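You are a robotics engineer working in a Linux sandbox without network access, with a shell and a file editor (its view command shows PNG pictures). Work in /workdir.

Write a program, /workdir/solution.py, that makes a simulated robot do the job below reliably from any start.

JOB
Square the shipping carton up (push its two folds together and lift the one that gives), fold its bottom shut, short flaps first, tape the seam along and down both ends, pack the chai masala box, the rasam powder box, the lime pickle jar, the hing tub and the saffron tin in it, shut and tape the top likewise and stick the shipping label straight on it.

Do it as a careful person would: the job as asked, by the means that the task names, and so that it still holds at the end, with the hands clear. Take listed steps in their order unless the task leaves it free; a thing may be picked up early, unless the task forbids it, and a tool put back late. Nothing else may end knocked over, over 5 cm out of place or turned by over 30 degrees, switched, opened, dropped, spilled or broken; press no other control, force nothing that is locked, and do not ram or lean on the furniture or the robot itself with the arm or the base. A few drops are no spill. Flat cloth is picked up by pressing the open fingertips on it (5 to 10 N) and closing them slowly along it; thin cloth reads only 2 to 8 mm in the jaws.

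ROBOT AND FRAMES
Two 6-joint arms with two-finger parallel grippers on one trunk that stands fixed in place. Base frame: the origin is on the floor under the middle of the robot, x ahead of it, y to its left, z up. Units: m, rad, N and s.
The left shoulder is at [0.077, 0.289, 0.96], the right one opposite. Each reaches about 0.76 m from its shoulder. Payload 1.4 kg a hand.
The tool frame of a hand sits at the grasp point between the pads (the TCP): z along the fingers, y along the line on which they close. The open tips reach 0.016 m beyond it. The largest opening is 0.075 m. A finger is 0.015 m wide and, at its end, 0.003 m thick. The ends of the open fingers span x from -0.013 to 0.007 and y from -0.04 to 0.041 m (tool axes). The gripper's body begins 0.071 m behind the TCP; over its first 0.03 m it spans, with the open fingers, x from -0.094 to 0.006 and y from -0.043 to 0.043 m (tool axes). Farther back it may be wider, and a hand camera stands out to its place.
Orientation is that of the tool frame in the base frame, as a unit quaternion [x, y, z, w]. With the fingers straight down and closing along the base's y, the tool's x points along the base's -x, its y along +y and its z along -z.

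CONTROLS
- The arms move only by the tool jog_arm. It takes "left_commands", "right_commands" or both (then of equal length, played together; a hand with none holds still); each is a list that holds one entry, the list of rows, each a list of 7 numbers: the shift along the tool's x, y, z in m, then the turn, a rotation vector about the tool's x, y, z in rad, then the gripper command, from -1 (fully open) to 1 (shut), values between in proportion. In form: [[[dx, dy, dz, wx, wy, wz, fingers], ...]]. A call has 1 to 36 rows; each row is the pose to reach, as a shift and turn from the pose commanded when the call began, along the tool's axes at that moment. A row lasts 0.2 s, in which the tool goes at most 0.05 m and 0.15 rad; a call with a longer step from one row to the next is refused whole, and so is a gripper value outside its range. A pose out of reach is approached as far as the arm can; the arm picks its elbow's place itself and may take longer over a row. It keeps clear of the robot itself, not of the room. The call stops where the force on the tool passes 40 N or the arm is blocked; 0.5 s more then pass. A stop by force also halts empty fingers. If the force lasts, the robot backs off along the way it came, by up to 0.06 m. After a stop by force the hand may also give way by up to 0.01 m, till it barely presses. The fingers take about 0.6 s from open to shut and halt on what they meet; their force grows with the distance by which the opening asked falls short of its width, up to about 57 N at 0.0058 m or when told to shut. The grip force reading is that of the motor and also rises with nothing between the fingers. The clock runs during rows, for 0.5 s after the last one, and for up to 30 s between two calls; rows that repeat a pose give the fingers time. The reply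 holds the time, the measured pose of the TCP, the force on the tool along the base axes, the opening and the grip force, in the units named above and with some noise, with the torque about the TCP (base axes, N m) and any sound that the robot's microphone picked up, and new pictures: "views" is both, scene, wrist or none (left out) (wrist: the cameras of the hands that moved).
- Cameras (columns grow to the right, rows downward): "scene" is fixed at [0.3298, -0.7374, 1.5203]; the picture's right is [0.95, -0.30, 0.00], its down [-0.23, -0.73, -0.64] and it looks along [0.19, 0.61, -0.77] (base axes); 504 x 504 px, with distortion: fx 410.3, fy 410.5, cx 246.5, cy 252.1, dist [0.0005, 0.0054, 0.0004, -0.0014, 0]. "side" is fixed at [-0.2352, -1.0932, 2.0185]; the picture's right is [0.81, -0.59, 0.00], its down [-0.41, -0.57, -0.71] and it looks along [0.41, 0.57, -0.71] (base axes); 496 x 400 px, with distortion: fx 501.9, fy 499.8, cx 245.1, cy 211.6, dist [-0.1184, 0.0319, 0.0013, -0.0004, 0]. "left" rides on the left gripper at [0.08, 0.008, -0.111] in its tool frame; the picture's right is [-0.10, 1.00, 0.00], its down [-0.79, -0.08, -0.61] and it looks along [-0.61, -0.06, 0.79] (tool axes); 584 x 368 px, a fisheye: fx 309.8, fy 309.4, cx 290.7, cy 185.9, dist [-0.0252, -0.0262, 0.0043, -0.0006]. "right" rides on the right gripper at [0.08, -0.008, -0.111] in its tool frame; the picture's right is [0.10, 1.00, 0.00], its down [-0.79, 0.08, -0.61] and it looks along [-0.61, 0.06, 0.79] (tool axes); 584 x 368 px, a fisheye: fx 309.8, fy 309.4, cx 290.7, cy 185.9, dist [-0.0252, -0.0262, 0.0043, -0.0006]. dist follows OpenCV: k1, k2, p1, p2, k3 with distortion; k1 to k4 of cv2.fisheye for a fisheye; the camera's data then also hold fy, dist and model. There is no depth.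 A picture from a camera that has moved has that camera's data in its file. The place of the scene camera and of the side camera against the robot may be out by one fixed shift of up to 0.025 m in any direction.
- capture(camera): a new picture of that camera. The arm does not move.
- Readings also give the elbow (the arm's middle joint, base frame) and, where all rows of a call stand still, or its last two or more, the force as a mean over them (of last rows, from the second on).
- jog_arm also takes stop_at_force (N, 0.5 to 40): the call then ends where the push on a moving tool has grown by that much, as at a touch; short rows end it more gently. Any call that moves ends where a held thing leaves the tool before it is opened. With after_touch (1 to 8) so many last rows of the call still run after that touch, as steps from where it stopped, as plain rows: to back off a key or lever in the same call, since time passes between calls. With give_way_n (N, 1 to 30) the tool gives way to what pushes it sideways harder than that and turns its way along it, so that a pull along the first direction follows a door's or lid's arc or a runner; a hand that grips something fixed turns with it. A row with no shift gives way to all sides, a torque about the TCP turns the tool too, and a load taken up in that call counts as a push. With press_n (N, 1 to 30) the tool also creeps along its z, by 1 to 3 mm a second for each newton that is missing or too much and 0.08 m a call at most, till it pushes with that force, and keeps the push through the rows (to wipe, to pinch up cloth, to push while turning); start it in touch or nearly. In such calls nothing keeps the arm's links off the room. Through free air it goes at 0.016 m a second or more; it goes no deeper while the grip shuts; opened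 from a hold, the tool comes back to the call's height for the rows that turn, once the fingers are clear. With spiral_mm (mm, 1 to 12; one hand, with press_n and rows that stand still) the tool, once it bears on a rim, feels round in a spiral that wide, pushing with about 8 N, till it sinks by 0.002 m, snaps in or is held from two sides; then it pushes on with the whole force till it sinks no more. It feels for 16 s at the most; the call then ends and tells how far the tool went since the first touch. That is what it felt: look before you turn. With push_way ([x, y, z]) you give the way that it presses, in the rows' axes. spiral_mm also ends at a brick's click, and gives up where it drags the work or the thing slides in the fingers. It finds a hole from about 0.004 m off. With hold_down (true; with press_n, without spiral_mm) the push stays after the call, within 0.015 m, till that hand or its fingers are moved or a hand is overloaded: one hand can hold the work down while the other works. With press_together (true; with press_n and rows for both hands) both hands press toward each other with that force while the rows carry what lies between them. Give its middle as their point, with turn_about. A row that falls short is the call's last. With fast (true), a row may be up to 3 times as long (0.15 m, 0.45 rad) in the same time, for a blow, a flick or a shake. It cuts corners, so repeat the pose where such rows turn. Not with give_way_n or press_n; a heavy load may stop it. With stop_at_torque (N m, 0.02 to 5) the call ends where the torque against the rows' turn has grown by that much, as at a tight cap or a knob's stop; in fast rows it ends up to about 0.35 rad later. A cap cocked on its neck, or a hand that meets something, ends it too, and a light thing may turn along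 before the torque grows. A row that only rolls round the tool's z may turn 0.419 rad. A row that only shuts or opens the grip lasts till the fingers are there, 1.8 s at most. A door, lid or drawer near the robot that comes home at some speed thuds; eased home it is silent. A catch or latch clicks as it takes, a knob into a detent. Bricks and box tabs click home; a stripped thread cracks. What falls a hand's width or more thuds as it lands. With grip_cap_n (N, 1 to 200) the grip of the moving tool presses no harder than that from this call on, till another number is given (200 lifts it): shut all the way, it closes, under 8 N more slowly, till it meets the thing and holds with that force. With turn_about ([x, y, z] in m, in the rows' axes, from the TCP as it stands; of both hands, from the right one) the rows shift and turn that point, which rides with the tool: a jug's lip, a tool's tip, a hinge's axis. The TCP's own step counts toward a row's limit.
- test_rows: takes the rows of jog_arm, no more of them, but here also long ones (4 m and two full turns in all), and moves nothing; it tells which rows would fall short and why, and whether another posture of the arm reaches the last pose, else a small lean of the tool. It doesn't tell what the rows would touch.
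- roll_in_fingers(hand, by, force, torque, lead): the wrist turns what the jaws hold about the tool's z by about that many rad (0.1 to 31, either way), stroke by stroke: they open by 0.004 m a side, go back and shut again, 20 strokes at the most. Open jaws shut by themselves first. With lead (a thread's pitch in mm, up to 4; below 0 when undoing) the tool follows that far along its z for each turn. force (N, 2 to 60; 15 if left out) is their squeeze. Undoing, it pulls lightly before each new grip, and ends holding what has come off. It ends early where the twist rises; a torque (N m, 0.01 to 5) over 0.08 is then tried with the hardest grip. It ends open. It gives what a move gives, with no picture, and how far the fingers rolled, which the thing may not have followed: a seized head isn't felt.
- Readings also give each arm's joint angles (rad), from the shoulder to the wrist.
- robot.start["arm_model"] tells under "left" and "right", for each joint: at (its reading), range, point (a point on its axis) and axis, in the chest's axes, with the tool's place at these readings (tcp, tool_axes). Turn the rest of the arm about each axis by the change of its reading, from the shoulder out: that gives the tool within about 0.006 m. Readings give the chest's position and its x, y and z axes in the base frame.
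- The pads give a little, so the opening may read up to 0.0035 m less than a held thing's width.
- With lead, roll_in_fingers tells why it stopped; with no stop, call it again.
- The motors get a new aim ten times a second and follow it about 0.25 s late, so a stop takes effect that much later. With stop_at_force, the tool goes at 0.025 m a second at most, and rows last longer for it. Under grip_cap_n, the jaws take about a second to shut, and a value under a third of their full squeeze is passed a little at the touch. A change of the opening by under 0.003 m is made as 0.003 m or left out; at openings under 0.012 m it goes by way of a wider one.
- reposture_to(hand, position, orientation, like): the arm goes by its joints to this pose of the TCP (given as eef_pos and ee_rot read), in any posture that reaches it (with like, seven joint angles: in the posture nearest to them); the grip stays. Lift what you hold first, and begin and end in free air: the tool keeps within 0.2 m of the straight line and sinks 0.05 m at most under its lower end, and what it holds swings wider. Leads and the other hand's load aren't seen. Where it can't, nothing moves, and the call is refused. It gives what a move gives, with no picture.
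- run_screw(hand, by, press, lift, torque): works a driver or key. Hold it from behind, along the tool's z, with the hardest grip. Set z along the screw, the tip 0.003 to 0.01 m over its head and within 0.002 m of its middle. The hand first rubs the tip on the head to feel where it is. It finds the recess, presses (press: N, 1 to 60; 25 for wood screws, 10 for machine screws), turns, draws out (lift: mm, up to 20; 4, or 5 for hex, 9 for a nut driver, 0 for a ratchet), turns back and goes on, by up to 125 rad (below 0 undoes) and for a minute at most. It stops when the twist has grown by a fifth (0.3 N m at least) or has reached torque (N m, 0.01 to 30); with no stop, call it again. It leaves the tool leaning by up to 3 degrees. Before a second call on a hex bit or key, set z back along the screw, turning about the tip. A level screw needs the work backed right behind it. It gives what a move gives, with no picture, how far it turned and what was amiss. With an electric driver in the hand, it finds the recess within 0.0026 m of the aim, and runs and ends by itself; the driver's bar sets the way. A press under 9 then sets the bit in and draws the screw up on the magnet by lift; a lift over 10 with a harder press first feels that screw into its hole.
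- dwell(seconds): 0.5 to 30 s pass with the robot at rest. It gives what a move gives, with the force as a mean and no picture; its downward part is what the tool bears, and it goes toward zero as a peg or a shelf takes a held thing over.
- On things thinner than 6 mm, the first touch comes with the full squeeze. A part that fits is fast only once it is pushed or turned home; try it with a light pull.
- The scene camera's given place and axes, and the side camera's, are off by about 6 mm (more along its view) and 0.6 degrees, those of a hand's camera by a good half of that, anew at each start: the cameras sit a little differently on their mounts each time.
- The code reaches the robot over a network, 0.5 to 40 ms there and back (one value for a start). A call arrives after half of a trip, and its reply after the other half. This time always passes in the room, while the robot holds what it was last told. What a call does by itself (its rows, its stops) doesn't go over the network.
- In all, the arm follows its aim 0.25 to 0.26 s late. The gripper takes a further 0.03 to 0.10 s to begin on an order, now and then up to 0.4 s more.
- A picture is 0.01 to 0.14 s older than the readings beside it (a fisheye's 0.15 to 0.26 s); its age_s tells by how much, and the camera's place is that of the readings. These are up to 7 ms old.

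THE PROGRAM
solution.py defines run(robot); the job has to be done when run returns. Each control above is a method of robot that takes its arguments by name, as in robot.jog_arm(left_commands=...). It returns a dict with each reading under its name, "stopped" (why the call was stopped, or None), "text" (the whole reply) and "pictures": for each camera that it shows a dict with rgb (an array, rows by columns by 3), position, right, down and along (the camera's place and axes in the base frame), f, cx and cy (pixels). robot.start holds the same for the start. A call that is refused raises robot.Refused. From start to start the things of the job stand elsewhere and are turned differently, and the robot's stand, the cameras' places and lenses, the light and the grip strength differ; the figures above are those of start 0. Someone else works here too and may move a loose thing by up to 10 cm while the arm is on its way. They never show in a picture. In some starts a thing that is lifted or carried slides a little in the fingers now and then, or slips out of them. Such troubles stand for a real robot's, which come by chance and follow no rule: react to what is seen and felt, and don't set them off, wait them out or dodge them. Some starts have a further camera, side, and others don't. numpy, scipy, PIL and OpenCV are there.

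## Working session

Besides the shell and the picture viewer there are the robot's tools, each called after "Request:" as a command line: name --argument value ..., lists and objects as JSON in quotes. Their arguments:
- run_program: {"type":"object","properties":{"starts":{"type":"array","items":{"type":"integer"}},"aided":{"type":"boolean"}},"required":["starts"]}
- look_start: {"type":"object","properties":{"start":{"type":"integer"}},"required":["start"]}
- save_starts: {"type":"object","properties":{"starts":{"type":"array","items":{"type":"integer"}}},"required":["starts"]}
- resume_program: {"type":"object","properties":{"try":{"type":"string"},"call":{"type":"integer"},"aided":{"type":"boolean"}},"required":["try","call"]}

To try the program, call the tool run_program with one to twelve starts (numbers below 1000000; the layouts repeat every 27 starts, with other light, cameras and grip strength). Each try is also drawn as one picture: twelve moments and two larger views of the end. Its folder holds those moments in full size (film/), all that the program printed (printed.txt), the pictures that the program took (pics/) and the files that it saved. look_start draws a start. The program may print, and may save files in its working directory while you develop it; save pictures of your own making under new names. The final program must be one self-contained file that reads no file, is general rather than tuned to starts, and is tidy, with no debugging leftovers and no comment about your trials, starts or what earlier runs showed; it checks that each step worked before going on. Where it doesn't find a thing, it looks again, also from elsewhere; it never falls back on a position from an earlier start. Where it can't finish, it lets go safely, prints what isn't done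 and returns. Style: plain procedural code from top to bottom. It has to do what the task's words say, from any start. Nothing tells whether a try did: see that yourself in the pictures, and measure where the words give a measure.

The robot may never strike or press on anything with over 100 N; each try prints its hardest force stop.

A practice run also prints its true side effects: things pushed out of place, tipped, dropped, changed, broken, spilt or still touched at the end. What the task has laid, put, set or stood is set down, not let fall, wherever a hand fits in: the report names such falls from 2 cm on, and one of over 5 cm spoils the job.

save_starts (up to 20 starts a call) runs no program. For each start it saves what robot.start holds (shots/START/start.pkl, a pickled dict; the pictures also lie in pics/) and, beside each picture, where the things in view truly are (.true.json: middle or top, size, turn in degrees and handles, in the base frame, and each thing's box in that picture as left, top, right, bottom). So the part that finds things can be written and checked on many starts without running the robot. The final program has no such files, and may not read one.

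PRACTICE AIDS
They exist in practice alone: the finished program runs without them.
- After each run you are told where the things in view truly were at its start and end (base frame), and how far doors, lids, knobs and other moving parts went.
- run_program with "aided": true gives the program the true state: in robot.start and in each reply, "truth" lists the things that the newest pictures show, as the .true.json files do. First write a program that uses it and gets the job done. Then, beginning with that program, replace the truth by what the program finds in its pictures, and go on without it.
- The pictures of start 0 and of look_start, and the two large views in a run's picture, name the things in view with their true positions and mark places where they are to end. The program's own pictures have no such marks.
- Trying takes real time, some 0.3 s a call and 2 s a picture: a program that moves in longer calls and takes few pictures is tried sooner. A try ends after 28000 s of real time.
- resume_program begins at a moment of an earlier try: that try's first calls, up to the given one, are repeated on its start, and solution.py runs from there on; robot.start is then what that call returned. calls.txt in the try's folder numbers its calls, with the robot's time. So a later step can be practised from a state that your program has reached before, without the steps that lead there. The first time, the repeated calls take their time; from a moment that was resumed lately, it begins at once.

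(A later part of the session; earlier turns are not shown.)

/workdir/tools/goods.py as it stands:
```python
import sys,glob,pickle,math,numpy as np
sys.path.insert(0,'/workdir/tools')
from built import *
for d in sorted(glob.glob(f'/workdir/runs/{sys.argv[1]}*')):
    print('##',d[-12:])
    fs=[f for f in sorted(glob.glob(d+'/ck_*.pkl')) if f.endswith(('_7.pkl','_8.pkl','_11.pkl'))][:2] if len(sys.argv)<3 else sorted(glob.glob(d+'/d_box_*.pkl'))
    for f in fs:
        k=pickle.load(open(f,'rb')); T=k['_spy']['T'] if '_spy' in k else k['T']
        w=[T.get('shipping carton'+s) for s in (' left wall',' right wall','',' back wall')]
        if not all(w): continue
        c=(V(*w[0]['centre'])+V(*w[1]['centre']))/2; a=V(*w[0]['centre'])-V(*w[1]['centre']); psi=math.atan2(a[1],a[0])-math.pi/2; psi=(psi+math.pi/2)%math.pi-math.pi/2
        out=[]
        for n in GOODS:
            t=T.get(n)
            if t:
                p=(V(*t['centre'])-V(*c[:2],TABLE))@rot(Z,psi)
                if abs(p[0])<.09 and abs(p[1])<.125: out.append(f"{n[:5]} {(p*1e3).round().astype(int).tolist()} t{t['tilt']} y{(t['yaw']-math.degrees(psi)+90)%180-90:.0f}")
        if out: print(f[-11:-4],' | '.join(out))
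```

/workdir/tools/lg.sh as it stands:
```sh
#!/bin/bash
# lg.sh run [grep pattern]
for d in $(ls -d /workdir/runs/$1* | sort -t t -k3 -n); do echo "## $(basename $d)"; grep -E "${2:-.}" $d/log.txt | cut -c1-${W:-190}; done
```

Request:
run_program --starts '[64,43,51,39]' --aided true

```text
start 64: the program ran to its end; ended at 1029 s after 599 calls; force stops 0; side effects: none; picture: runs/104_start64/film.png
truly, at the start (base frame, m): chai masala box middle [0.31, -0.04, 0.777], turned -100.0 degrees; shipping carton inside top [0.417, -0.179, 0.828], turned -97.0 degrees; rasam powder box middle [0.37, 0.296, 0.777], turned 147.0 degrees; lime pickle jar middle [0.373, 0.054, 0.775], turned -50.0 degrees; hing tub middle [0.345, 0.139, 0.771], turned 12.0 degrees; saffron tin middle [0.602, 0.187, 0.758], turned 177.0 degrees; shipping label middle [0.525, 0.056, 0.815], turned -78.0 degrees; shipping carton left bottom flap middle [0.377, -0.138, 0.749], turned to 0.0 degrees (shut 90.0, open 0.0); shipping carton front bottom flap middle [0.368, -0.172, 0.742], turned to 0.0 degrees (shut 90.0, open 0.0); shipping carton left wall middle [0.466, -0.15, 0.749], turned to 2.0 degrees (shut 90.0, open 0.0); shipping carton back bottom flap middle [0.346, -0.341, 0.752], turned to 0.0 degrees (shut 90.0, open 0.0); shipping carton right bottom flap middle [0.346, -0.376, 0.745], turned to -0.0 degrees (shut 90.0, open 0.0); shipping carton back wall middle [0.439, -0.353, 0.752], turned to 178.0 degrees (shut 90.0, open 0.0); shipping carton left top flap middle [0.555, -0.161, 0.749], turned to 0.0 degrees (shut 90.0, open 0.0); label feeder middle [0.55, 0.062, 0.777], turned -78.0 degrees; shipping carton front top flap middle [0.554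, -0.197, 0.742], turned to 0.0 degrees (shut 90.0, open 0.0)
truly, at the end (base frame, m): shipping carton middle [0.476, -0.101, 0.792], turned -54.0 degrees; shipping label middle [0.44, -0.129, 0.845], turned -144.0 degrees; shipping carton front top flap middle [0.441, -0.126, 0.843], turned to 90.2 degrees (shut 90.0, open 0.0); shipping carton right top flap middle [0.452, -0.215, 0.839], turned to 89.9 degrees (shut 90.0, open 0.0); shipping carton back top flap middle [0.37, -0.177, 0.843], turned to 90.0 degrees (shut 90.0, open 0.0); shipping carton left top flap middle [0.36, -0.088, 0.839], turned to 89.9 degrees (shut 90.0, open 0.0); shipping carton right wall middle [0.477, -0.251, 0.792], turned to 90.1 degrees (shut 90.0, open 0.0); shipping carton back wall middle [0.335, -0.202, 0.792], turned to 89.9 degrees (shut 90.0, open 0.0); shipping carton left bottom flap middle [0.36, -0.088, 0.745], turned to 89.7 degrees (shut 90.0, open 0.0); shipping carton left wall middle [0.335, -0.052, 0.792], turned to 90.1 degrees (shut 90.0, open 0.0); label feeder middle [0.551, 0.062, 0.777], turned -78.0 degrees; carton leaflet middle [0.827, -0.174, 0.873], turned -82.0 degrees
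truly, parts that move: shipping carton left bottom flap turns from 90 (shut) to 0 (open) degrees: 0 at the start, 0 to 94.5 on the way, 89.7 at the end; shipping carton front bottom flap turns from 90 (shut) to 0 (open) degrees: 0 at the start, -1.5 to 90.3 on the way, 90 at the end; shipping carton left wall turns from 90 (shut) to 0 (open) degrees: 2 at the start, 2 to 102.7 on the way, 90.1 at the end; shipping carton back bottom flap turns from 90 (shut) to 0 (open) degrees: 0 at the start, -25.5 to 90.3 on the way, 90 at the end; shipping carton right bottom flap turns from 90 (shut) to 0 (open) degrees: -0 at the start, -0 to 98.1 on the way, 89.7 at the end; shipping carton back wall turns from 90 (shut) to 0 (open) degrees: 178 at the start, 45 to 178 on the way, 89.9 at the end; shipping carton left top flap turns from 90 (shut) to 0 (open) degrees: 0 at the start, -0.2 to 95.3 on the way, 89.9 at the end; shipping carton front top flap turns from 90 (shut) to 0 (open) degrees: 0 at the start, -0.4 to 90.3 on the way, 90.2 at the end

start 43: the program ran to its end; ended at 1057 s after 600 calls; force stops 2, the hardest at 40 N; side effects: none; picture: runs/104_start43/film.png
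truly, at the start (base frame, m): shipping carton middle [0.395, -0.131, 0.742], turned -94.0 degrees; chai masala box middle [0.545, 0.207, 0.777], turned -155.0 degrees; shipping carton inside top [0.351, -0.128, 0.828], turned -94.0 degrees; rasam powder box middle [0.287, 0.25, 0.777], turned 90.0 degrees; lime pickle jar middle [0.268, 0.074, 0.775], turned 79.0 degrees; hing tub middle [0.357, 0.19, 0.771], turned -21.0 degrees; saffron tin middle [0.411, 0.117, 0.758], turned -74.0 degrees; shipping label middle [0.553, 0.09, 0.815], turned -90.0 degrees; shipping carton left bottom flap middle [0.308, -0.09, 0.749], turned to 0.0 degrees (shut 90.0, open 0.0); shipping carton front bottom flap middle [0.302, -0.125, 0.742], turned to 0.0 degrees (shut 90.0, open 0.0); shipping carton left wall middle [0.398, -0.096, 0.749], turned to 2.0 degrees (shut 90.0, open 0.0); shipping carton left top flap middle [0.487, -0.101, 0.749], turned to 0.0 degrees (shut 90.0, open 0.0); shipping carton back bottom flap middle [0.291, -0.294, 0.752], turned to 0.0 degrees (shut 90.0, open 0.0); shipping carton front top flap middle [0.489, -0.136, 0.742], turned to 0.0 degrees (shut 90.0, open 0.0); shipping carton back wall middle [0.385, -0.3, 0.752], turned to 178.0 degrees (shut 90.0, open 0.0); shipping carton right bottom flap middle [0.293, -0.33, 0.745], turned to -0.0 degrees (shut 90.0, open 0.0)
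truly, at the end (base frame, m): shipping carton middle [0.471, -0.075, 0.792], turned -52.0 degrees; shipping label middle [0.439, -0.107, 0.845], turned -141.0 degrees; shipping carton left top flap middle [0.356, -0.069, 0.839], turned to 89.9 degrees (shut 90.0, open 0.0); shipping carton back top flap middle [0.371, -0.159, 0.843], turned to 90.0 degrees (shut 90.0, open 0.0); shipping carton left wall middle [0.328, -0.035, 0.792], turned to 88.6 degrees (shut 90.0, open 0.0); shipping carton back wall middle [0.337, -0.186, 0.792], turned to 91.4 degrees (shut 90.0, open 0.0); shipping carton right top flap middle [0.452, -0.193, 0.839], turned to 89.9 degrees (shut 90.0, open 0.0); shipping carton front top flap middle [0.437, -0.102, 0.843], turned to 90.2 degrees (shut 90.0, open 0.0); shipping carton right wall middle [0.48, -0.226, 0.792], turned to 88.6 degrees (shut 90.0, open 0.0); shipping carton back bottom flap middle [0.371, -0.159, 0.742], turned to 90.0 degrees (shut 90.0, open 0.0); label feeder middle [0.579, 0.09, 0.777], turned -90.0 degrees; red tape gun middle [0.44, -0.574, 0.769], turned 10.0 degrees
truly, parts that move: shipping carton left bottom flap turns from 90 (shut) to 0 (open) degrees: 0 at the start, 0 to 95.6 on the way, 89.7 at the end; shipping carton front bottom flap turns from 90 (shut) to 0 (open) degrees: 0 at the start, -1.5 to 90.3 on the way, 90 at the end; shipping carton left wall turns from 90 (shut) to 0 (open) degrees: 2 at the start, 2 to 135 on the way, 88.6 at the end; shipping carton left top flap turns from 90 (shut) to 0 (open) degrees: 0 at the start, -0.2 to 95.1 on the way, 89.9 at the end; shipping carton back bottom flap turns from 90 (shut) to 0 (open) degrees: 0 at the start, -26.2 to 90.3 on the way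, 90 at the end; shipping carton front top flap turns from 90 (shut) to 0 (open) degrees: 0 at the start, -1.1 to 90.3 on the way, 90.2 at the end; shipping carton back wall turns from 90 (shut) to 0 (open) degrees: 178 at the start, 45 to 178 on the way, 91.4 at the end; shipping carton right bottom flap turns from 90 (shut) to 0 (open) degrees: -0 at the start, -0 to 100 on the way, 89.7 at the end

start 51: the program ran to its end; ended at 1066 s after 632 calls; force stops 0; side effects: none; picture: runs/104_start51/film.png
truly, at the start (base frame, m): shipping carton middle [0.405, -0.148, 0.742], turned -91.0 degrees; chai masala box middle [0.337, 0.244, 0.777], turned -9.0 degrees; shipping carton inside top [0.361, -0.147, 0.828], turned -91.0 degrees; rasam powder box middle [0.542, 0.348, 0.777], turned 63.0 degrees; lime pickle jar middle [0.352, 0.323, 0.775], turned 37.0 degrees; hing tub middle [0.509, 0.022, 0.771], turned -62.0 degrees; saffron tin middle [0.383, 0.1, 0.758], turned -51.0 degrees; shipping label middle [0.489, 0.167, 0.815], turned -86.0 degrees; shipping carton left bottom flap middle [0.316, -0.112, 0.749], turned to 0.0 degrees (shut 90.0, open 0.0); shipping carton front bottom flap middle [0.311, -0.147, 0.742], turned to 0.0 degrees (shut 90.0, open 0.0); shipping carton left wall middle [0.406, -0.113, 0.749], turned to 2.0 degrees (shut 90.0, open 0.0); shipping carton back bottom flap middle [0.308, -0.316, 0.752], turned to 0.0 degrees (shut 90.0, open 0.0); label feeder middle [0.515, 0.168, 0.777], turned -86.0 degrees; shipping carton left top flap middle [0.496, -0.115, 0.749], turned to 0.0 degrees (shut 90.0, open 0.0); shipping carton back wall middle [0.402, -0.318, 0.752], turned to 178.0 degrees (shut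 90.0, open 0.0); shipping carton front top flap middle [0.499, -0.15, 0.742], turned to 0.0 degrees (shut 90.0, open 0.0)
truly, at the end (base frame, m): shipping carton middle [0.482, -0.07, 0.792], turned -51.0 degrees; shipping label middle [0.441, -0.098, 0.845], turned -143.0 degrees; shipping carton left top flap middle [0.366, -0.064, 0.839], turned to 89.9 degrees (shut 90.0, open 0.0); shipping carton left wall middle [0.338, -0.031, 0.792], turned to 89.6 degrees (shut 90.0, open 0.0); shipping carton back top flap middle [0.382, -0.153, 0.843], turned to 90.0 degrees (shut 90.0, open 0.0); shipping carton back wall middle [0.348, -0.18, 0.792], turned to 90.4 degrees (shut 90.0, open 0.0); shipping carton right top flap middle [0.465, -0.186, 0.839], turned to 89.9 degrees (shut 90.0, open 0.0); shipping carton front top flap middle [0.449, -0.097, 0.843], turned to 90.2 degrees (shut 90.0, open 0.0); label feeder middle [0.515, 0.171, 0.777], turned -87.0 degrees; shipping carton back bottom flap middle [0.382, -0.153, 0.742], turned to 90.0 degrees (shut 90.0, open 0.0); shipping carton right wall middle [0.492, -0.22, 0.792], turned to 89.6 degrees (shut 90.0, open 0.0)
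truly, parts that move: shipping carton left bottom flap turns from 90 (shut) to 0 (open) degrees: 0 at the start, -0.1 to 96 on the way, 89.7 at the end; shipping carton front bottom flap turns from 90 (shut) to 0 (open) degrees: 0 at the start, -1.5 to 90.3 on the way, 90 at the end; shipping carton left wall turns from 90 (shut) to 0 (open) degrees: 2 at the start, 2 to 103.1 on the way, 89.6 at the end; shipping carton back bottom flap turns from 90 (shut) to 0 (open) degrees: 0 at the start, -13.5 to 90.3 on the way, 90 at the end; shipping carton left top flap turns from 90 (shut) to 0 (open) degrees: 0 at the start, -0.9 to 96.8 on the way, 89.9 at the end; shipping carton back wall turns from 90 (shut) to 0 (open) degrees: 178 at the start, 45 to 178 on the way, 90.4 at the end; shipping carton front top flap turns from 90 (shut) to 0 (open) degrees: 0 at the start, -0.2 to 90.3 on the way, 90.2 at the end; shipping carton right bottom flap turns from 90 (shut) to 0 (open) degrees: -0 at the start, -0.3 to 100.1 on the way, 89.7 at the end

start 39: the program ran to its end; ended at 1189 s after 693 calls; force stops 0; side effects: none; picture: runs/104_start39/film.png
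truly, at the start (base frame, m): shipping carton middle [0.428, -0.069, 0.742], turned -5.0 degrees; chai masala box middle [0.397, 0.291, 0.777], turned -160.0 degrees; shipping carton inside top [0.424, -0.114, 0.828], turned -5.0 degrees; rasam powder box middle [0.491, 0.314, 0.777], turned -160.0 degrees; lime pickle jar middle [0.429, 0.172, 0.775], turned 31.0 degrees; hing tub middle [0.342, 0.116, 0.771], turned 124.0 degrees; saffron tin middle [0.598, 0.316, 0.758], turned 6.0 degrees; shipping label middle [0.655, 0.145, 0.815], turned -75.0 degrees; shipping carton left wall middle [0.393, -0.066, 0.749], turned to 2.0 degrees (shut 90.0, open 0.0); shipping carton left bottom flap middle [0.385, -0.156, 0.749], turned to 0.0 degrees (shut 90.0, open 0.0); shipping carton left top flap middle [0.401, 0.023, 0.749], turned to 0.0 degrees (shut 90.0, open 0.0); shipping carton front bottom flap middle [0.42, -0.163, 0.742], turned to 0.0 degrees (shut 90.0, open 0.0); shipping carton front top flap middle [0.437, 0.024, 0.742], turned to 0.0 degrees (shut 90.0, open 0.0); shipping carton back wall middle [0.598, -0.085, 0.752], turned to 178.0 degrees (shut 90.0, open 0.0); shipping carton back bottom flap middle [0.589, -0.178, 0.752], turned to 0.0 degrees (shut 90.0, open 0.0); shipping carton back top flap middle [0.606, 0.009, 0.752], turned to 0.0 degrees (shut 90.0, open 0.0)
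truly, at the end (base frame, m): shipping carton middle [0.484, -0.072, 0.792], turned -52.0 degrees; shipping label middle [0.444, -0.093, 0.845], turned -144.0 degrees; shipping carton left top flap middle [0.366, -0.063, 0.839], turned to 89.9 degrees (shut 90.0, open 0.0); shipping carton left wall middle [0.339, -0.029, 0.792], turned to 90.6 degrees (shut 90.0, open 0.0); shipping carton back top flap middle [0.379, -0.151, 0.843], turned to 89.9 degrees (shut 90.0, open 0.0); shipping carton back wall middle [0.345, -0.177, 0.792], turned to 89.4 degrees (shut 90.0, open 0.0); shipping carton right top flap middle [0.463, -0.186, 0.839], turned to 89.9 degrees (shut 90.0, open 0.0); shipping carton front top flap middle [0.449, -0.099, 0.843], turned to 90.1 degrees (shut 90.0, open 0.0); shipping carton back bottom flap middle [0.379, -0.151, 0.742], turned to 90.0 degrees (shut 90.0, open 0.0); shipping carton right wall middle [0.489, -0.221, 0.792], turned to 90.6 degrees (shut 90.0, open 0.0); red tape gun middle [0.549, -0.467, 0.769], turned 31.0 degrees
truly, parts that move: shipping carton left wall turns from 90 (shut) to 0 (open) degrees: 2 at the start, 2 to 100.6 on the way, 90.6 at the end; shipping carton left bottom flap turns from 90 (shut) to 0 (open) degrees: 0 at the start, 0 to 96.6 on the way, 89.7 at the end; shipping carton left top flap turns from 90 (shut) to 0 (open) degrees: 0 at the start, -1.7 to 94.8 on the way, 89.9 at the end; shipping carton front bottom flap turns from 90 (shut) to 0 (open) degrees: 0 at the start, -1.5 to 90.3 on the way, 90 at the end; shipping carton front top flap turns from 90 (shut) to 0 (open) degrees: 0 at the start, -0.4 to 90.3 on the way, 90.1 at the end; shipping carton back wall turns from 90 (shut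) to 0 (open) degrees: 178 at the start, 45 to 178 on the way, 89.4 at the end; shipping carton back bottom flap turns from 90 (shut) to 0 (open) degrees: 0 at the start, -21.4 to 90.3 on the way, 90 at the end; shipping carton back top flap turns from 90 (shut) to 0 (open) degrees: 0 at the start, 0 to 90.3 on the way, 89.9 at the end
```

```bash
cd /workdir; W=150 tools/lg.sh 104 'TROUBLE|CRASH|stopped|thud|leant|route|laid|gone| put |label (seen|vuz)|pinch label|slot |eased'; python3 tools/goods.py 104 | cut -c1-220
```

```text
## 104_start39
[63 99s]    put hing tub 0.0391 [ 1. -1.  2.] 0
[113 188s]    >> stopped in row 6 (right hand): the held thing left the tool; the commanded pose is now the measured one [-0.4, -0.5, -2.2] [0.1, -0.4
[139 243s]    !! eased right 10 [ 0.461 -0.29   1.004]
[255 455s]    laid True -+++++++++++++++++++++++++++++++++++++- +++++++++++++++++++++++++
[300 549s]    slot saffron tin 0.47 [ 27. -86.   3.   8.] [  0.013 -75.     49.      0.046]
[320 580s]    put saffron tin 0.0435 [ 1. -1.  2.] 0
[325 585s]    slot hing tub 0.51 [-29. -86.  -3.  -6.] [ 0.021 60.    49.     0.04 ]
[341 616s]    put hing tub 0.039 [ 0. -2.  2.] 0
[346 621s]    slot lime pickle jar 1.04 [  2. -31.  24.   0.] [  0.025 -15.     30.      0.052]
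[364 649s]    put lime pickle jar 0.0511 [  9. -13.  25.] 22
[370 656s]    put lime pickle jar 0.0511 [-2.  1. -4.] 0
[375 660s]    slot chai masala box 0.57 [32. 78. -6.  8.] [ 0.025 20.609  8.     0.034]
[392 688s]    put chai masala box 0.0333 [4. 1. 1.] 0
[397 692s]    slot rasam powder box 0.63 [-27.  78.   6.  -2.] [ 0.024 21.846 13.     0.034]
[412 718s]    put rasam powder box 0.0331 [-0.  0.  6.] 0
[529 929s]    laid True ++++++++++++++++++++++++++++----+++++++ +++++++++++++++++++---+++
[548 954s]    >> stopped in row 1 (right hand): the held thing left the tool; the commanded pose is now the measured one [0.9, -0.1, 0.8] [0.7, 0.0, -
[620 1073s]    laid True +++++++++++++++++++++++++++++++++++++++ +++++++++++++++++++++++++
[649 1119s]    pinch label (0, 78, -90) 0.0002 57.2
[674 1162s]    label seen [44.  5.] -1.4 0.9837 0.7506
[674 1162s]      label vuz [43.  7. 53.] turn -2 tilt 0
## 104_start43
[53 94s]    >> stopped in row 13 (right hand): the force on the tool passed its limit at 40 N (the readings are from after the stop); the command [2.4
[72 126s]    >> stopped in row 9 (right hand): the force on the tool passed its limit at 40 N (the readings are from after the stop); the commande [0.
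[112 206s]    !! eased right 10 [ 0.462 -0.29   1.005]
[226 415s]    laid True        +++++++++++++++++++++++++++++++-    ++++++++++++++++++++++
[236 438s]    >> heard: thud | stopped in row 25 (right hand): the held thing left the tool; the commanded pose is now the measured one [0.2, -0.7, 0.
[246 454s]    !! eased right 20 [ 0.566 -0.662  0.836]
[252 464s]    !! eased right 12 [ 0.559 -0.661  0.822]
[256 469s]    !! eased right 9 [ 0.557 -0.661  0.781]
[306 568s]    slot saffron tin 0.48 [ 27. -84.   6.   6.] [  0.011 -75.     49.      0.046]
[324 595s]    put saffron tin 0.0445 [ 1. -1.  1.] 0
[329 599s]    slot hing tub 0.51 [-29. -86.  -3.  -6.] [  0.018 -15.     49.      0.04 ]
[347 630s]    put hing tub 0.0393 [ 1. -2.  1.] 0
[352 634s]    slot lime pickle jar 1.25 [  0. -31.  24.   0.] [  0.024 -75.     30.      0.052]
[368 662s]    put lime pickle jar 0.0512 [ 0.  1. -1.] 0
[373 666s]    slot chai masala box 0.65 [32. 78. -6.  6.] [ 0.022 27.355 13.     0.034]
[390 697s]    put chai masala box 0.0332 [ 1. -1.  4.] 0
[395 702s]    slot rasam powder box 0.73 [-25.  78.   6.   0.] [  0.023 269.553  13.      0.034]
[412 728s]    put rasam powder box 0.0332 [ 0. -1. -1.] 0
[532 946s]    laid True    +++++++++++++++++++++++++++++++++++  +++++++++++++++++++++++++
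[559 991s]    pinch label (-30, 70, -90) 0.0003 57.9
[583 1031s]    label seen [43. -3.] 1.2 0.994 0.829
[583 1031s]      label vuz [42. -3. 53.] turn 1 tilt 0
## 104_start51
[60 94s]    put hing tub 0.0391 [2. 0. 4.] 0
[96 138s]    put saffron tin 0.0449 [ 2. -1.  2.] 0
[121 186s]    >> stopped in row 6 (right hand): the held thing left the tool; the commanded pose is now the measured one [-0.3, 0.8, 0.3] [0.7, 0.9, 0
[147 240s]    !! eased right 11 [ 0.467 -0.288  1.005]
[263 445s]    laid True         ++++++++++++++++++++++++++++++-    ++++++++++++++++++++++
[308 540s]    slot saffron tin 0.49 [ 27. -84.   3.   8.] [  0.023 -45.     49.      0.046]
[320 558s]    slot saffron tin 0.49 [ 27. -84.   3.   8.] [  0.025 -45.     49.      0.046]
[337 586s]    put saffron tin 0.0428 [ 1. -0.  0.] 0
[342 591s]    slot hing tub 0.67 [-33. -84.  -3.  -8.] [  0.017 -45.     49.      0.04 ]
[360 620s]    put hing tub 0.0385 [ 1. -1.  3.] 0
[365 624s]    slot lime pickle jar 1.18 [  0. -31.  24.   0.] [ 0.024 60.    30.     0.052]
[381 656s]    put lime pickle jar 0.0512 [ 10. -14.  32.] 29
[386 662s]    put lime pickle jar 0.0512 [ 0.  2. -1.] 0
[391 667s]    slot chai masala box 0.57 [32. 78. -6.  8.] [ 0.025 -6.018  8.     0.034]
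[409 694s]    put chai masala box 0.033 [ 1. -1. -0.] 0
[414 698s]    slot rasam powder box 0.74 [-25.  80.   0.   0.] [ 0.024 62.216 13.     0.034]
[434 732s]    put rasam powder box 0.033 [ 1.  1. -1.] 0
[558 950s]    laid True         +++++++++++++++++++++++++++++++    ++++++++++++++++++++++
[586 994s]    pinch label (0, 62, 90) 0.0003 51
[613 1039s]    label seen [38.  5.] -1.9 0.9882 0.7747
[613 1039s]      label vuz [38.  5. 53.] turn -2 tilt 0
## 104_start64
[60 99s]    put chai masala box 0.0333 [1. 1. 2.] 0
[118 198s]    >> stopped in row 6 (right hand): the held thing left the tool; the commanded pose is now the measured one [0.1, 0.0, 0.0] [0.0, -0.5, 0
[144 254s]    !! eased right 11 [ 0.435 -0.301  1.005]
[258 464s]    laid True -+     +++++++++++++++++++++++++++++++-    ++++++++++++++++++++++
[299 553s]    slot saffron tin 0.47 [ 27. -86.   3.   6.] [  0.017 -75.     49.      0.046]
[313 572s]    slot saffron tin 0.47 [ 27. -86.   3.   6.] [  0.017 -75.     49.      0.046]
[333 599s]    put saffron tin 0.0448 [ 3. -2.  3.] 0
[338 603s]    slot hing tub 0.44 [-29. -86.  -3.  -6.] [  0.024 -60.     49.      0.04 ]
[356 632s]    put hing tub 0.0389 [ 2. -2.  2.] 0
[361 637s]    slot lime pickle jar 1.48 [  4. -33.  24.   0.] [  0.024 -75.     34.      0.052]
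[380 666s]    put lime pickle jar 0.0512 [-1.  2. -3.] 0
[385 671s]    slot chai masala box 0.66 [ 32.  80. -12.   8.] [ 0.025 -5.302 13.     0.034]
[402 697s]    put chai masala box 0.0333 [-1.  2. -0.] 0
[407 702s]    slot rasam powder box 0.89 [-27.  80.   0.   0.] [  0.024 325.12   13.      0.034]
[427 730s]    put rasam powder box 0.0333 [ 0.  3. -1.] 0
[552 952s]    laid True +      ++++++++++++++++++++++++++++++++    ++++++++++++++++++++++
[581 998s]    pinch label (-30, 62, -90) 0.0003 52.1
[598 1026s] CRASH Traceback (most recent call last):
## /104_start39
9/ck_11 hing  [-61, -52, 38] t0 y-15 | saffr [-12, -79, 25] t0 y-45 | lime  [2, -20, 41] t6 y-60 | rasam [51, 80, 45] t0 y56
39/ck_7 hing  [-30, -90, 38] t0 y24 | saffr [24, -78, 25] t0 y-5 | lime  [-3, -27, 41] t6 y-21 | chai  [35, 82, 45] t0 y83 | rasam [-29, 83, 45] t0 y-84
## /104_start43
3/ck_11 hing  [-63, -52, 38] t0 y39 | saffr [-12, -78, 25] t0 y55 | lime  [7, -17, 41] t5 y47 | rasam [51, 71, 45] t0 y54
43/ck_7 hing  [-29, -94, 38] t0 y81 | saffr [25, -77, 25] t0 y-82 | lime  [-1, -20, 41] t5 y89 | chai  [30, 78, 45] t0 y83 | rasam [-27, 73, 45] t0 y-84
## /104_start51
1/ck_11 hing  [-61, -36, 38] t0 y57 | saffr [-15, -69, 25] t0 y29 | lime  [1, -8, 40] t4 y48 | rasam [51, 75, 45] t0 y47
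51/ck_7 hing  [-31, -77, 38] t0 y-80 | saffr [24, -68, 25] t0 y73 | lime  [-6, -15, 40] t5 y-88 | chai  [31, 77, 45] t0 y85 | rasam [-27, 81, 45] t0 y-89
## /104_start64
64/ck_7 hing  [-27, -87, 38] t0 y-17 | saffr [31, -85, 25] t0 y-13 | lime  [-1, -22, 41] t6 y-39 | chai  [26, 80, 45] t0 y79 | rasam [-32, 79, 45] t0 y-87
64/ck_8 hing  [-27, -89, 38] t0 y-17 | saffr [31, -89, 25] t0 y-14 | lime  [-1, -23, 41] t6 y-40 | chai  [27, 79, 45] t0 y79 | rasam [-31, 79, 45] t0 y-87
```

```bash
cd /workdir; tail -22 runs/104_start64/log.txt | cut -c1-200; echo; sed -n '/== 1 squaring/,/== 3 fold/p' runs/104_start43/log.txt | cut -c1-200; sed -n '/laid True/,/== 5 turn/p' runs/104_start43/log.txt | head -30 | cut -c1-200; echo; sed -n '/== 8 taping/,/== 9/p' runs/104_start39/log.txt | cut -c1-170
```

```text
[598 1026s] CRASH Traceback (most recent call last):
  File "solution.py", line 2497, in devrun
    log('==',i,name); spy.watch=i in watch; spy.pics=i in pics; step(); ckpt(i+1)
                                                                ~~~~^^
  File "solution.py", line 2314, in stick_label
    travel({'left': LOOKOUT['left']}, grip=-1.0)
    ~~~~~~^^^^^^^^^^^^^^^^^^^^^^^^^^^^^^^^^^^^^^
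  File "solution.py", line 530, in travel
    if not drive({h: [(q, grips[h]) for q in way + way[-1:] * hold]}, 0, **kw):
           ~~~~~^^^^^^^^^^^^^^^^^^^^^^^^^^^^^^^^^^^^^^^^^^^^^^^^^^^^^^^^^^^^^^
  File "solution.py", line 325, in drive
    G.r = G.robot.jog_arm(**args, **kw)
          ~~~~~~~~~~~~~~~^^^^^^^^^^^^^^
  File "solution.py", line 2422, in call
    r=fn(**kw); s.n+=1
    return self._answer()
           ~~~~~~~~~~~~^^
Refused: the controller broke the call off; the robot may have moved


[43 76s] == 1 squaring the carton up
[48 81s]    flat [ 0.387 -0.214] -4 0.98/0.99 err [-4. -0.] 0
[48 81s]    drag [ 0.387 -0.214 -0.063] 0.025 0 {'left': [array([12., 10.]), array([12., 20.])], 'right': [array([12., 10.]), array([-10.,  40.])]}
[53 94s]    >> stopped in row 13 (right hand): the force on the tool passed its limit at 40 N (the readings are from after the stop); the command [2.4, -1.6, -1.0] [0.3, -0.9, 1.5]
[56 96s]    short of [ 1. -2. -0.] [ 5. -2.  0.]
[62 102s]    flat [ 0.463 -0.299] -1 0.97/1.00 err [-2.  0.] 1
[69 118s]    crack 29 0.396 0 0.041
[70 122s]    60 0.357
[71 124s]    94 [-3.  1.  2.] [-1.  2. 10.]
[72 126s]    >> stopped in row 9 (right hand): the force on the tool passed its limit at 40 N (the readings are from after the stop); the commande [0.9, 1.9, 2.2] [1.2, -1.1, 1.6]
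[75 129s]    99 [4. 8. 2.] [-6. -2.  4.]
[78 136s]    138 [ 2. -0.  4.]
[85 144s]    lying [ 0.462 -0.231] [ -2. -13.] 0.99/0.98 err [-3.  2.] | leftW=76 [0.464, -0.215, 0.742] yaw -92 tilt 0
[85 144s] == ckpt 2 call 85 19:02:46 cpu 10
[85 144s] == 2 standing it up
[88 153s]    pinch 0.0027 58.2
[95 168s]    box [ 0.502 -0.175] -2 skew=-20 0.99/0.97 err [-1.  0.] 0 | backB=-7 leftW=70
[95 168s] == ckpt 3 call 95 19:03:10 cpu 10
[95 168s] == 3 folding its bottom shut
[226 415s]    laid True        +++++++++++++++++++++++++++++++-    ++++++++++++++++++++++
[229 425s]    short of [-0. -1.  2.] [ 8. -4. -2.]
[230 426s]    short of [-0. -2.  2.] [ 0. -5. -2.]
[235 431s]    box [ 0.435 -0.136] 2 1.00/0.97 err [-2.  0.] 0 | 
[236 438s]    >> heard: thud | stopped in row 25 (right hand): the held thing left the tool; the commanded pose is now the measured one [0.2, -0.7, 0.0] [0.0, 1.8, -0.2]
[246 454s]    found gun [ 0.5566 -0.6076  1.3897] 0.98 0.85
[246 454s]    !! eased right 20 [ 0.566 -0.662  0.836]
[252 464s]    gun at hover [-0.007 -0.    -0.004] 0.9749 0.6294
[252 464s]      err gun [-8. -1.] -1 tilt 0
[252 464s]    !! eased right 12 [ 0.559 -0.661  0.822]
[256 469s]    gripped gun 0.0224 55.4
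[256 469s]    !! eased right 9 [ 0.557 -0.661  0.781]
[264 482s]      err gun [-11.  -3.] 0 tilt 0
[270 490s]    gun at hover [ 0.007  0.005 -0.003] 0.9923 0.7393
[270 490s]      err gun [-3.  2.] 0 tilt 0
[272 494s]    gripped gun 0.0218 58.5
[280 504s]      err gun [-5. -4.] -5 tilt 0
[280 504s] == ckpt 5 call 280 19:08:45 cpu 18
[280 504s] == 5 turning it over
[532 946s]    laid True    +++++++++++++++++++++++++++++++++++  +++++++++++++++++++++++++
[538 959s]      err gun [-5. -3.] 1 tilt 0
[538 959s] == ckpt 9 call 538 19:16:40 cpu 39
[538 959s] == 9 sticking the label on
[544 969s]    box [ 0.401 -0.131] 38 1.00/0.99 err [-4. -1.] 0 | 
[552 979s]    found label [ 0.5543  0.0886 -0.0019] 0.81 0.66
[556 986s]    found label [ 0.5534  0.0881 -0.002 ] 0.93 0.79
[559 991s]    pinch label (-30, 70, -90) 0.0003 57.9
[564 995s]    box [ 0.403 -0.129] 39 1.00/0.99 err [-2.  1.] 1 | 
[583 1031s]    box [ 0.402 -0.129] 38 0.88/0.99 err [-3. -0.] 0 | 
[583 1031s]    label seen [43. -3.] 1.2 0.994 0.829

[462 812s] == 8 taping the top
[467 822s]    gun at hover [0.005 0.001 0.073] 0.998 0.8927
[467 822s]      err gun [-5. -3.] -1 tilt 0
[470 826s]    gripped gun 0.0219 56.7
[472 835s]      gun tack true-model vuz [-1. -1. -4.] tilt 87 90 roller [ -1. -99.  49.]
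[473 837s]    >> heard: rip
[473 837s]      gun tack pressed true-model vuz [-0. -2. -2.] tilt 88 90 roller [  1. -78.  15.]
[474 840s]    >> heard: rip, rip, rip
[475 843s]    >> heard: snap
[480 849s]    box [ 0.431 -0.115] -1 far=91 near=90 1.00/0.99 err [-0.  0.] 0 | 
[483 858s]    short of [ 3. -1.  1.] [ 9.  5. -1.]
[484 859s]    short of [ 1. -1.  0.] [ 4.  2. -0.]
[489 865s]    box [ 0.413 -0.125] 38 1.00/0.98 err [-1.  1.] 0 | 
[496 872s]      gun before sight true-model vuz [-3. -4. -9.] tilt 89 90 roller [  1. -19.  41.]
[496 872s]    sighted [ 9. -1.  2.] [-0.9 -0.5] 0.9488 0.6806
[496 872s]      gun sighted true-model vuz [-1. -0. -5.] tilt 89 90 roller [ -2. -23.  37.]
[505 886s]    >> heard: rip
[506 887s]      gun leg true-model vuz [-2. -6. -4.] tilt 89 90 roller [   1. -127.  -40.]
[507 889s]    >> heard: rip
[507 889s]      gun leg true-model vuz [-2. -7. -5.] tilt 88 89 roller [  -5. -125.  -14.]
[508 890s]    >> heard: rip
[508 890s]      gun leg trimmed true-model vuz [-3. -7. -5.] tilt 88 88 roller [  -6. -124.   -9.]
[512 897s]    >> heard: rip
[512 897s]      gun top true-model vuz [ 1. -3. -1.] tilt 91 90 roller [  -3. -100.   14.]
[513 900s]    >> heard: rip, rip
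[513 900s]      gun top true-model vuz [-0. -4. -1.] tilt 91 90 roller [ -6. -29.  13.]
[514 903s]    >> heard: rip, rip
[514 903s]      gun top true-model vuz [-2. -5. -1.] tilt 90 90 roller [-5. 38. 13.]
[515 907s]    >> heard: rip
[518 912s]    >> heard: snap, rip
[519 913s]      gun leg true-model vuz [-2. -0. -4.] tilt 90 89 roller [ -3. 132. -15.]
[520 914s]    >> heard: rip
[520 914s]      gun leg trimmed true-model vuz [-2.  1. -4.] tilt 90 89 roller [ -3. 131. -14.]
[521 916s]    >> heard: rip
[521 916s]      gun leg true-model vuz [-1.  1. -3.] tilt 90 89 roller [ -0. 132. -41.]
[523 921s]    >> heard: snap
[529 929s]    box [ 0.414 -0.126] 38 1.00/0.98 err [-0.  0.] 0 | 
[529 929s]    laid True ++++++++++++++++++++++++++++----+++++++ +++++++++++++++++++---+++
[536 943s]      err gun [-11.  -3.] -6 tilt 0
[542 946s]    gun at hover [0.005 0.002 0.1  ] 0.9977 0.896
[542 946s]      err gun [-6. -1.] 0 tilt 0
[546 952s]    gripped gun 0.0219 57.3
[548 954s]    >> stopped in row 1 (right hand): the held thing left the tool; the commanded pose is now the measured one [0.9, -0.1, 0.8] [0.7, 0.0, -0.8]
[559 974s]    found gun [ 0.4391 -0.6041  0.6773] 0.97 0.89
[564 980s]    gun at hover [-0.001 -0.001 -0.025] 0.9963 0.8785
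[564 980s]      err gun [-7. -1.] -1 tilt 0
[568 985s]    gripped gun 0.0219 57.4
[574 1000s]    short of [ 0. -1.  1.] [ 9.  6. -1.]
[575 1002s]    >> heard: rip
[575 1002s]    short of [-0. -0.  1.] [ 3.  2. -1.]
[580 1007s]    box [ 0.414 -0.126] 38 1.00/0.98 err [-1.  1.] 0 | 
[581 1012s]    >> heard: snap
[587 1015s]      gun before sight true-model vuz [-2. -2. -1.] tilt 88 91 roller [  2. -22.  45.]
[587 1015s]    sighted [ 1. -0.  2.] [ 0.  -2.4] 0.9446 0.6658
[587 1015s]      gun sighted true-model vuz [-0. -1. -4.] tilt 88 88 roller [ -6. -22.  48.]
[595 1028s]    >> heard: rip
[596 1029s]      gun leg true-model vuz [-1. -5. -3.] tilt 88 89 roller [  -3. -128.  -45.]
[597 1030s]      gun leg trimmed true-model vuz [-1. -6. -4.] tilt 88 89 roller [  -4. -127.  -42.]
[598 1032s]    >> heard: rip
[598 1032s]      gun leg true-model vuz [-2. -6. -3.] tilt 88 88 roller [  -5. -126.  -14.]
[599 1034s]      gun leg trimmed true-model vuz [-2. -6. -3.] tilt 87 88 roller [  -3. -126.   -7.]
[603 1041s]    >> heard: rip
[603 1041s]      gun top true-model vuz [ 1. -2. -0.] tilt 90 90 roller [   0. -100.   13.]
[604 1044s]    >> heard: rip, rip
[604 1044s]      gun top true-model vuz [-0. -4. -1.] tilt 90 90 roller [  2. -30.  12.]
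[605 1047s]    >> heard: rip, rip
[605 1047s]      gun top true-model vuz [-2. -4. -1.] tilt 90 90 roller [ 3. 38. 13.]
[606 1051s]    >> heard: rip, rip
[610 1056s]    >> heard: rip
[611 1057s]      gun leg true-model vuz [-2.  1. -3.] tilt 90 90 roller [ -1. 132. -12.]
[612 1059s]    >> heard: rip
[612 1059s]      gun leg true-model vuz [-1.  0. -2.] tilt 90 89 roller [ -0. 132. -42.]
[614 1064s]    >> heard: snap
[620 1073s]    box [ 0.414 -0.127] 39 1.00/0.98 err [-1. -0.] 0 | 
[620 1073s]    laid True +++++++++++++++++++++++++++++++++++++++ +++++++++++++++++++++++++
[627 1087s]      err gun [-9. -0.] -5 tilt 0
[627 1087s] == ckpt 9 call 627 19:19:05 cpu 37
[627 1087s] == 9 sticking the label on
```

```bash
cd /workdir; cat src/seal.py
```

```text
from fold import *


# The tape sticks only near the seam; these shifts across it are tried in turn.
SEARCH = V(0, 0.011, -0.011, 0.022, -0.022)
# How far the roller goes down the end walls, and the places along the seam at which the tape is looked for.
LEG, TRACK = 0.04, np.r_[-0.158, -0.146, -0.134, np.linspace(-0.11, 0.11, 19), 0.134, 0.146, 0.158]


def roller_pose(box, u, z, pitch, along=0.0, down=0.0, v=0.0):
    """The right hand's pose with the gun's roller over the seam, nose down by some degrees, and its push."""
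    A = rot(Z, box[1])
    R = A @ rot(X, deg(pitch)) @ np.column_stack([-Y, Z, -X])
    return spot(box, v, u, z) + R @ (G.grasp[0] - ROLLER), R @ G.grasp[1], 1.0, A @ V(0, along, -down)


def roller_at(box):
    """Where the roller is by the arm's readings: across, along and above the carton."""
    return (fingertip('right') - box[0]) @ rot(Z, box[1])


def rips(ways, **kw):
    """Moves the hands slowly; returns whether tape was heard to come off the roll."""
    G.heard = ''
    go(ways, **{'step': 0.008, 'turn': 0.08, **kw})
    return 'rip' in G.heard


def tack():
    """Tapes the right half of the seam while the left hand holds the long flaps down."""
    box = (G.box.c, G.box.psi)
    for v in SEARCH:
        def at(u, z, *push):
            return roller_pose(box, u, z, 85, *push, v=v)
        travel({'right': at(-0.1, 0.05)}, pace=0.08)
        settle('right')
        G.spy.gun('tack')  # dev
        stuck = rips({'right': [at(-0.1, 0.016), at(-0.1, 0.014, 0, 5), at(-0.1, 0.014, 0, 10), at(-0.1, 0.014, 0, 10), at(-0.085, 0.014, 2, 10)]})
        G.spy.gun('tack pressed')  # dev
        stuck = stuck and rips({'right': [at(-0.01, 0.014, 2, 10)]})
        u = -0.01 if stuck else -0.085
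        go({'right': [at(u, 0.014, 0, 4), at(u, 0.02), at(u - 0.01, 0.06), at(-0.1, 0.09), at(-0.17, 0.06)]}, step=0.02)
        if stuck:
            go({'left': [hold_pose(box, 0.002, 5), hold_pose(box, 0.004), hold_pose(box, 0.06)]}, step=0.015)
            see_box('left', free=('far', 'near'))
            if min(G.box.flaps['far'], G.box.flaps['near']) < 70:
                raise Trouble('the tape did not hold the flaps')
            set_box(far=90, near=90)
            return True
    raise Trouble('the tape would not stick')


def end_pose(box, v=0.0, gap=0.0, push=0.0, up=0.0):
    """The left hand's shut fingertips on the left end wall."""
    A = rot(Z, box[1])
    return (*tip(spot(box, v, LONG / 2 + 0.005 + gap, up - 0.032), A @ lean(-90, 45, -90)), 1.0, -A @ Y * push)


def gun_clamp(box, off, gap=0.0, push=0.0, up=0.0):
    """The shut carton between the left fingertips and the gun's roller, which are off its middle so as to turn it."""
    return {'left': end_pose(box, off, gap, push, up), 'right': roller_pose(box, -0.134 - gap, up - 0.04, 85, push, v=-off)}


def finger_clamp(box, off, gap=0.0, push=0.0, up=0.0):
    """The open carton between both hands' fingertips."""
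    return {h: clamp_pose(h, spot(box, SIDE[h] * off, 0, up - 0.045), box[1], 85, gap, push) for h in HANDS}


def taping_turn(x):
    """The carton's turn at which the gun reaches both its ends, by how far out it stands."""
    return deg(46 + 200 * (x - 0.43))


def slide_box(clamp, turn=lambda x: 0.0):
    """Slides the carton to the work place and turns it."""
    for attempt in range(4):
        c, psi, goal = G.box.c, G.box.psi, turn(G.work[0])
        if np.abs(c[:2] - G.work).max() < 0.015 + 0.008 * attempt * (2 - G.box.legs) and abs(psi - turn(c[0])) < deg(4 + attempt):
            return
        off = -0.008 * np.sign(goal - psi) * (abs(goal - psi) > deg(8))

        def at(k, *a):
            return clamp((c + (V(*G.work, c[2]) - c) * k, psi + (goal - psi) * k), off, *a)
        travel(at(0, 0.03), grip=1.0, pace=0.08)
        together([at(0), at(0, 0, 2), at(0, 0, 3.5)], step=0.008)
        together([at(k, 0, 3.5) for k in (0.2, 0.4, 0.6, 0.8, 1, 1)], step=0.012, turn=0.07)
        make_good(at(1, 0, 3.5))
        together([at(1), at(1, 0.025), at(1, 0.03, 0, 0.05)], step=0.015)
        set_box(c=G.work, psi=goal)
        see_box(*(h for h in HANDS if not G.load[h]))


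def sight_gun(box):
    """Holds the gun over the carton and measures how it sits in the hand."""
    travel({'right': roller_pose(box, -0.02, 0.04, 68)}, pace=0.08)
    travel({'left': LOOKOUT['left']}, grip=1.0, hold=2)
    settle('right')
    cams = [dict(cam, arms=cam['arms'][:18]) for cam in map(snap, ('left', *G.watchers))]
    p, R = pose('right')
    A = R @ G.grasp[1].T

    def gun(x):
        return p + A @ (x[:3] - G.grasp[0]), A @ turned(V(x[3], x[4], 0))

    def shape(x):
        at, B = gun(x)
        return {kind: [at + lump @ B.T] for kind, lump in (('tape red / drab paper', ROLL), ('red / drab paper tape', HUB), ('red / drab paper', HANDLE))}
    x, pure, full = match(cams, shape, np.zeros(5), (0.005, 0.005, 0.005, 0.02, 0.04), 0.03)
    G.spy.gun('before sight')  # dev
    log('   sighted', (x[:3] * 1000).round(), np.degrees(x[3:]).round(1), pure, full)  # dev
    if pure > 0.85 and full > 0.3:
        at, B = gun(x - V(0.003, -0.002, 0, 0, 0))
        carry_gun((B.T @ (p - at), B.T @ R))
    G.spy.gun('sighted')  # dev
    go({'right': [roller_pose(box, -0.1, 0.06, 70), roller_pose(box, -0.17, 0.05, 76)]}, step=0.025)


def brace_pose(box, gap=0.0, down=0.0, along=0.0):
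    """The left hand astride the far edge, with one pad on the top."""
    R = rot(Z, box[1]) @ lean(-135, 42, -90)
    p = spot(box, 0.058, 0.02, 0.002 + gap) - R @ V(0, -0.0375, 0.016)
    return p, R, -1.0, lasting('left', p, R, rot(Z, box[1]) @ V(0, along, -down))


def roll_wall(box, s, start, end, pitch, guess):
    """Rolls over the left (1) or right (-1) end wall, farther to the side each time till the tape sticks. Returns where across it did, or None."""
    for side in guess + SEARCH:
        def at(u, z, push, trim=np.zeros(3)):
            return {'right': roller_pose(box, s * u, z + trim[2], pitch, -s * push, v=side + trim[0]), 'left': brace_pose(box, 0, 18, s * push * 0.35)}
        together([at(0.143, start, 0)], step=0.012)
        settle('right', tol=0.004)
        G.heard, trim = '', np.zeros(3)
        together([at(0.134, start, push) for push in (1, 3.5, 6)], step=0.006)
        for z in (start, end):
            together([at(0.134, z, 8, trim)] * 2, step=0.006)
            G.spy.gun('leg')  # dev
            off = V(side, 0, z) - roller_at(box) * (1, 0, 1)
            if np.abs(off).max() > 0.004:
                trim = np.clip(trim + off, -0.012, 0.012)
                together([at(0.134, z, 8, trim)] * 2, step=0.004)
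                G.spy.gun('leg trimmed')  # dev
        firm = s * roller_at(box)[1] > 0.105
        together([at(0.134, end, 4, trim), at(0.136, end, 0), at(0.144, end, 0)], step=0.008)
        if not firm:
            break
        if 'rip' in G.heard:
            return side
    return None


def roll_top(box, side):
    """Takes the tape over the right edge, along the seam and over the left edge.

    Returns how much higher than expected the roller ran, or None if the tape did not come off the roll all the way."""
    def at(*a, trim=0.0):
        return roller_pose(box, *a, v=side + trim)
    go({'right': [at(-0.142, 0.033, 76)]}, step=0.012)
    settle('right', tol=0.004)
    go({'right': [at(-0.106, 0.033, 75), at(-0.103, 0.014, 74), at(-0.103, 0.014, 74, 0, 5), at(-0.103, 0.014, 74, 0, 9)]}, step=0.008)
    trim, rise = -0.005, 0.0
    for u, pitch in ((-0.03, 68), (0.04, 57), (0.116, 42)):
        G.spy.gun('top')  # dev
        v, _, z = roller_at(box)
        trim, rise = np.clip(trim + 0.7 * (side - v), -0.012, 0.012), np.clip(z - 0.016, -0.004, 0.012)
        if z < 0.002 or not rips({'right': [at(u, 0.014 + rise, pitch, 1, 9, trim=trim)]}):
            return None
    go({'right': [at(0.116, 0.014 + rise, 42, 0, 4, trim=trim), at(0.118, 0.022 + rise, 40), at(0.147, 0.022 + rise, 40)]}, step=0.008)
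    return rise


def strip(shift):
    """One strip of tape up the right end, along the seam and down the left end, while the left hand holds the carton. Returns whether it is down.

    Pressed on the top, the gun yields away from the hand; the roller is aimed that much nearer, and by some shift."""
    box = (G.box.c, G.box.psi)

    def at(*a):
        return roller_pose(box, *a)
    sight_gun(box)
    travel({'left': brace_pose(box, 0.03)}, grip=-1.0)
    settle('left')
    G.point['left'] = V(0, -0.0375, 0.016)
    go({'left': [brace_pose(box, 0.002)] + [brace_pose(box, 0, down) for down in (6, 12, 18, 18)]}, step=0.01)
    travel({'right': at(-0.155, -LEG, 84)}, pace=0.08)
    side = roll_wall(box, -1, -LEG, -0.008, 84, 0.0)
    rise = None if side is None else roll_top(box, 1.3 * side + shift - (0.008 if G.box.legs else 0.003))
    laid = rise is not None and roll_wall(box, 1, rise - 0.008, rise - LEG, 40, 1.3 * side) is not None
    u = roller_at(box)[1]
    u, pitch = u + 0.012 * np.sign(u), np.interp(u, (-0.14, 0.14), (80, 48))
    go({'right': [(*aim('right'), 1.0, 0 * Z), at(u, max(-0.03, roller_at(box)[2] + 0.01), pitch), at(u, 0.09, max(70, pitch))]}, step=0.015)
    go({'left': [brace_pose(box, 0, 12), brace_pose(box, 0, 6), brace_pose(box), brace_pose(box, 0.04)]}, step=0.02)
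    unload('left')
    travel({'left': LOOKOUT['left']})
    go({'right': [at(min(u, 0), 0.07, 70), at(-0.17, 0.06, 70)]}, step=0.025)
    see_box('left')
    log('   laid', laid, ''.join(' +-'[k] for k in tape_seen(np.arange(-0.19, 0.191, 0.01))), ''.join(' +-'[k] for k in tape_seen(TRACK)))  # dev
    return laid and (tape_seen(TRACK) < 0).sum() < 2


def seal():
    """Tapes the seam that is on top; for that the carton is turned so that the gun reaches both ends."""
    def work():
        fetch_gun()
        if not tacked:
            tacked.append(tack())
        if not any(laid):
            slide_box(gun_clamp, taping_turn)
            laid.append(strip(shift))
        if any(laid) and G.box.legs:
            slide_box(gun_clamp)
        lay_gun(G.rack)
    tacked, laid = [], []
    for shift in (0.0, 0.006, -0.006, 0.0):
        with_gun(work)
        if any(laid):
            return
    raise Trouble('the tape is not down all along')


def clamp_pose(h, p, psi, turn, gap=0.0, squeeze=0.0):
    """Shut fingertips on an end wall, on an axis through p that the carton can swing round; the hand is turned about that axis."""
    A, s = rot(Z, psi), SIDE[h]
    R = A @ rot(Y, deg(turn - (60 if h == 'left' else 75))) @ lean(-90 * s, *((55 - turn / 8, 0) if h == 'left' else (45, 180)))
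    return (*tip(p + A @ Y * s * (0.128 + gap), R), 1.0, -s * squeeze * A @ Y)


def flip():
    """Turns the carton over: held near its open end, it swings round as it is lifted, and is set down on its taped bottom."""
    def at(p, psi, *a):
        return {h: clamp_pose(h, p, psi, *a) for h in HANDS}

    def over(dx, z, *a):
        return at(V(G.work[0] + dx, G.work[1], TABLE + z), 0.0, *a)
    box, G.work = see_box(*HANDS), G.packing
    for across, high in ((-0.026, 0.1), (-0.03, 0.097), (-0.022, 0.102)):
        p = V(*spot(box, across, 0, 0)[:2], TABLE + high)
        travel(at(p, box[1], 0, 0.026), grip=1.0)
        settle(*HANDS)
        together([at(p, box[1], 0, 0, squeeze) for squeeze in (0, 2, 5, 10, 10)], step=0.008)
        log('   clamp', *(((fingertip(h) - p) * 1000).round() for h in HANDS))  # dev
        together([over(-0.024, 0.14, 0, 0, 10)] + [over(-0.02, 0.175, turn, 0, 10) for turn in (0, 0, 0, 0, 0, 0, 45, 45, 85, 85, 85)], step=0.008)
        together([over(-0.02, 0.14, 85, 0, 10), over(0.01, 0.12, 85, 0, 10), over(0.035, 0.087, 85, 0, 10)], step=0.008)
        together([over(0.035, 0.087, 85, 0, 5), over(0.035, 0.087, 85), over(0.035, 0.1, 85, 0.03)], step=0.008)
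        set_box(c=G.work, psi=0.0, skew=0.0, legs=False, **dict.fromkeys(SIDES, 0))
        box = see_box(*HANDS, free=HANDS)
        log('   legs', tape_seen(V(-0.215, -0.205, -0.195, 0.195, 0.205, 0.215)))  # dev
        if G.box.sure > 0.9 and tape_seen(V(-0.215, -0.205, -0.195, 0.195, 0.205, 0.215)).sum() > 0:
            straighten()
            return slide_box(finger_clamp)
    raise Trouble('the carton did not come to stand on its bottom')
```

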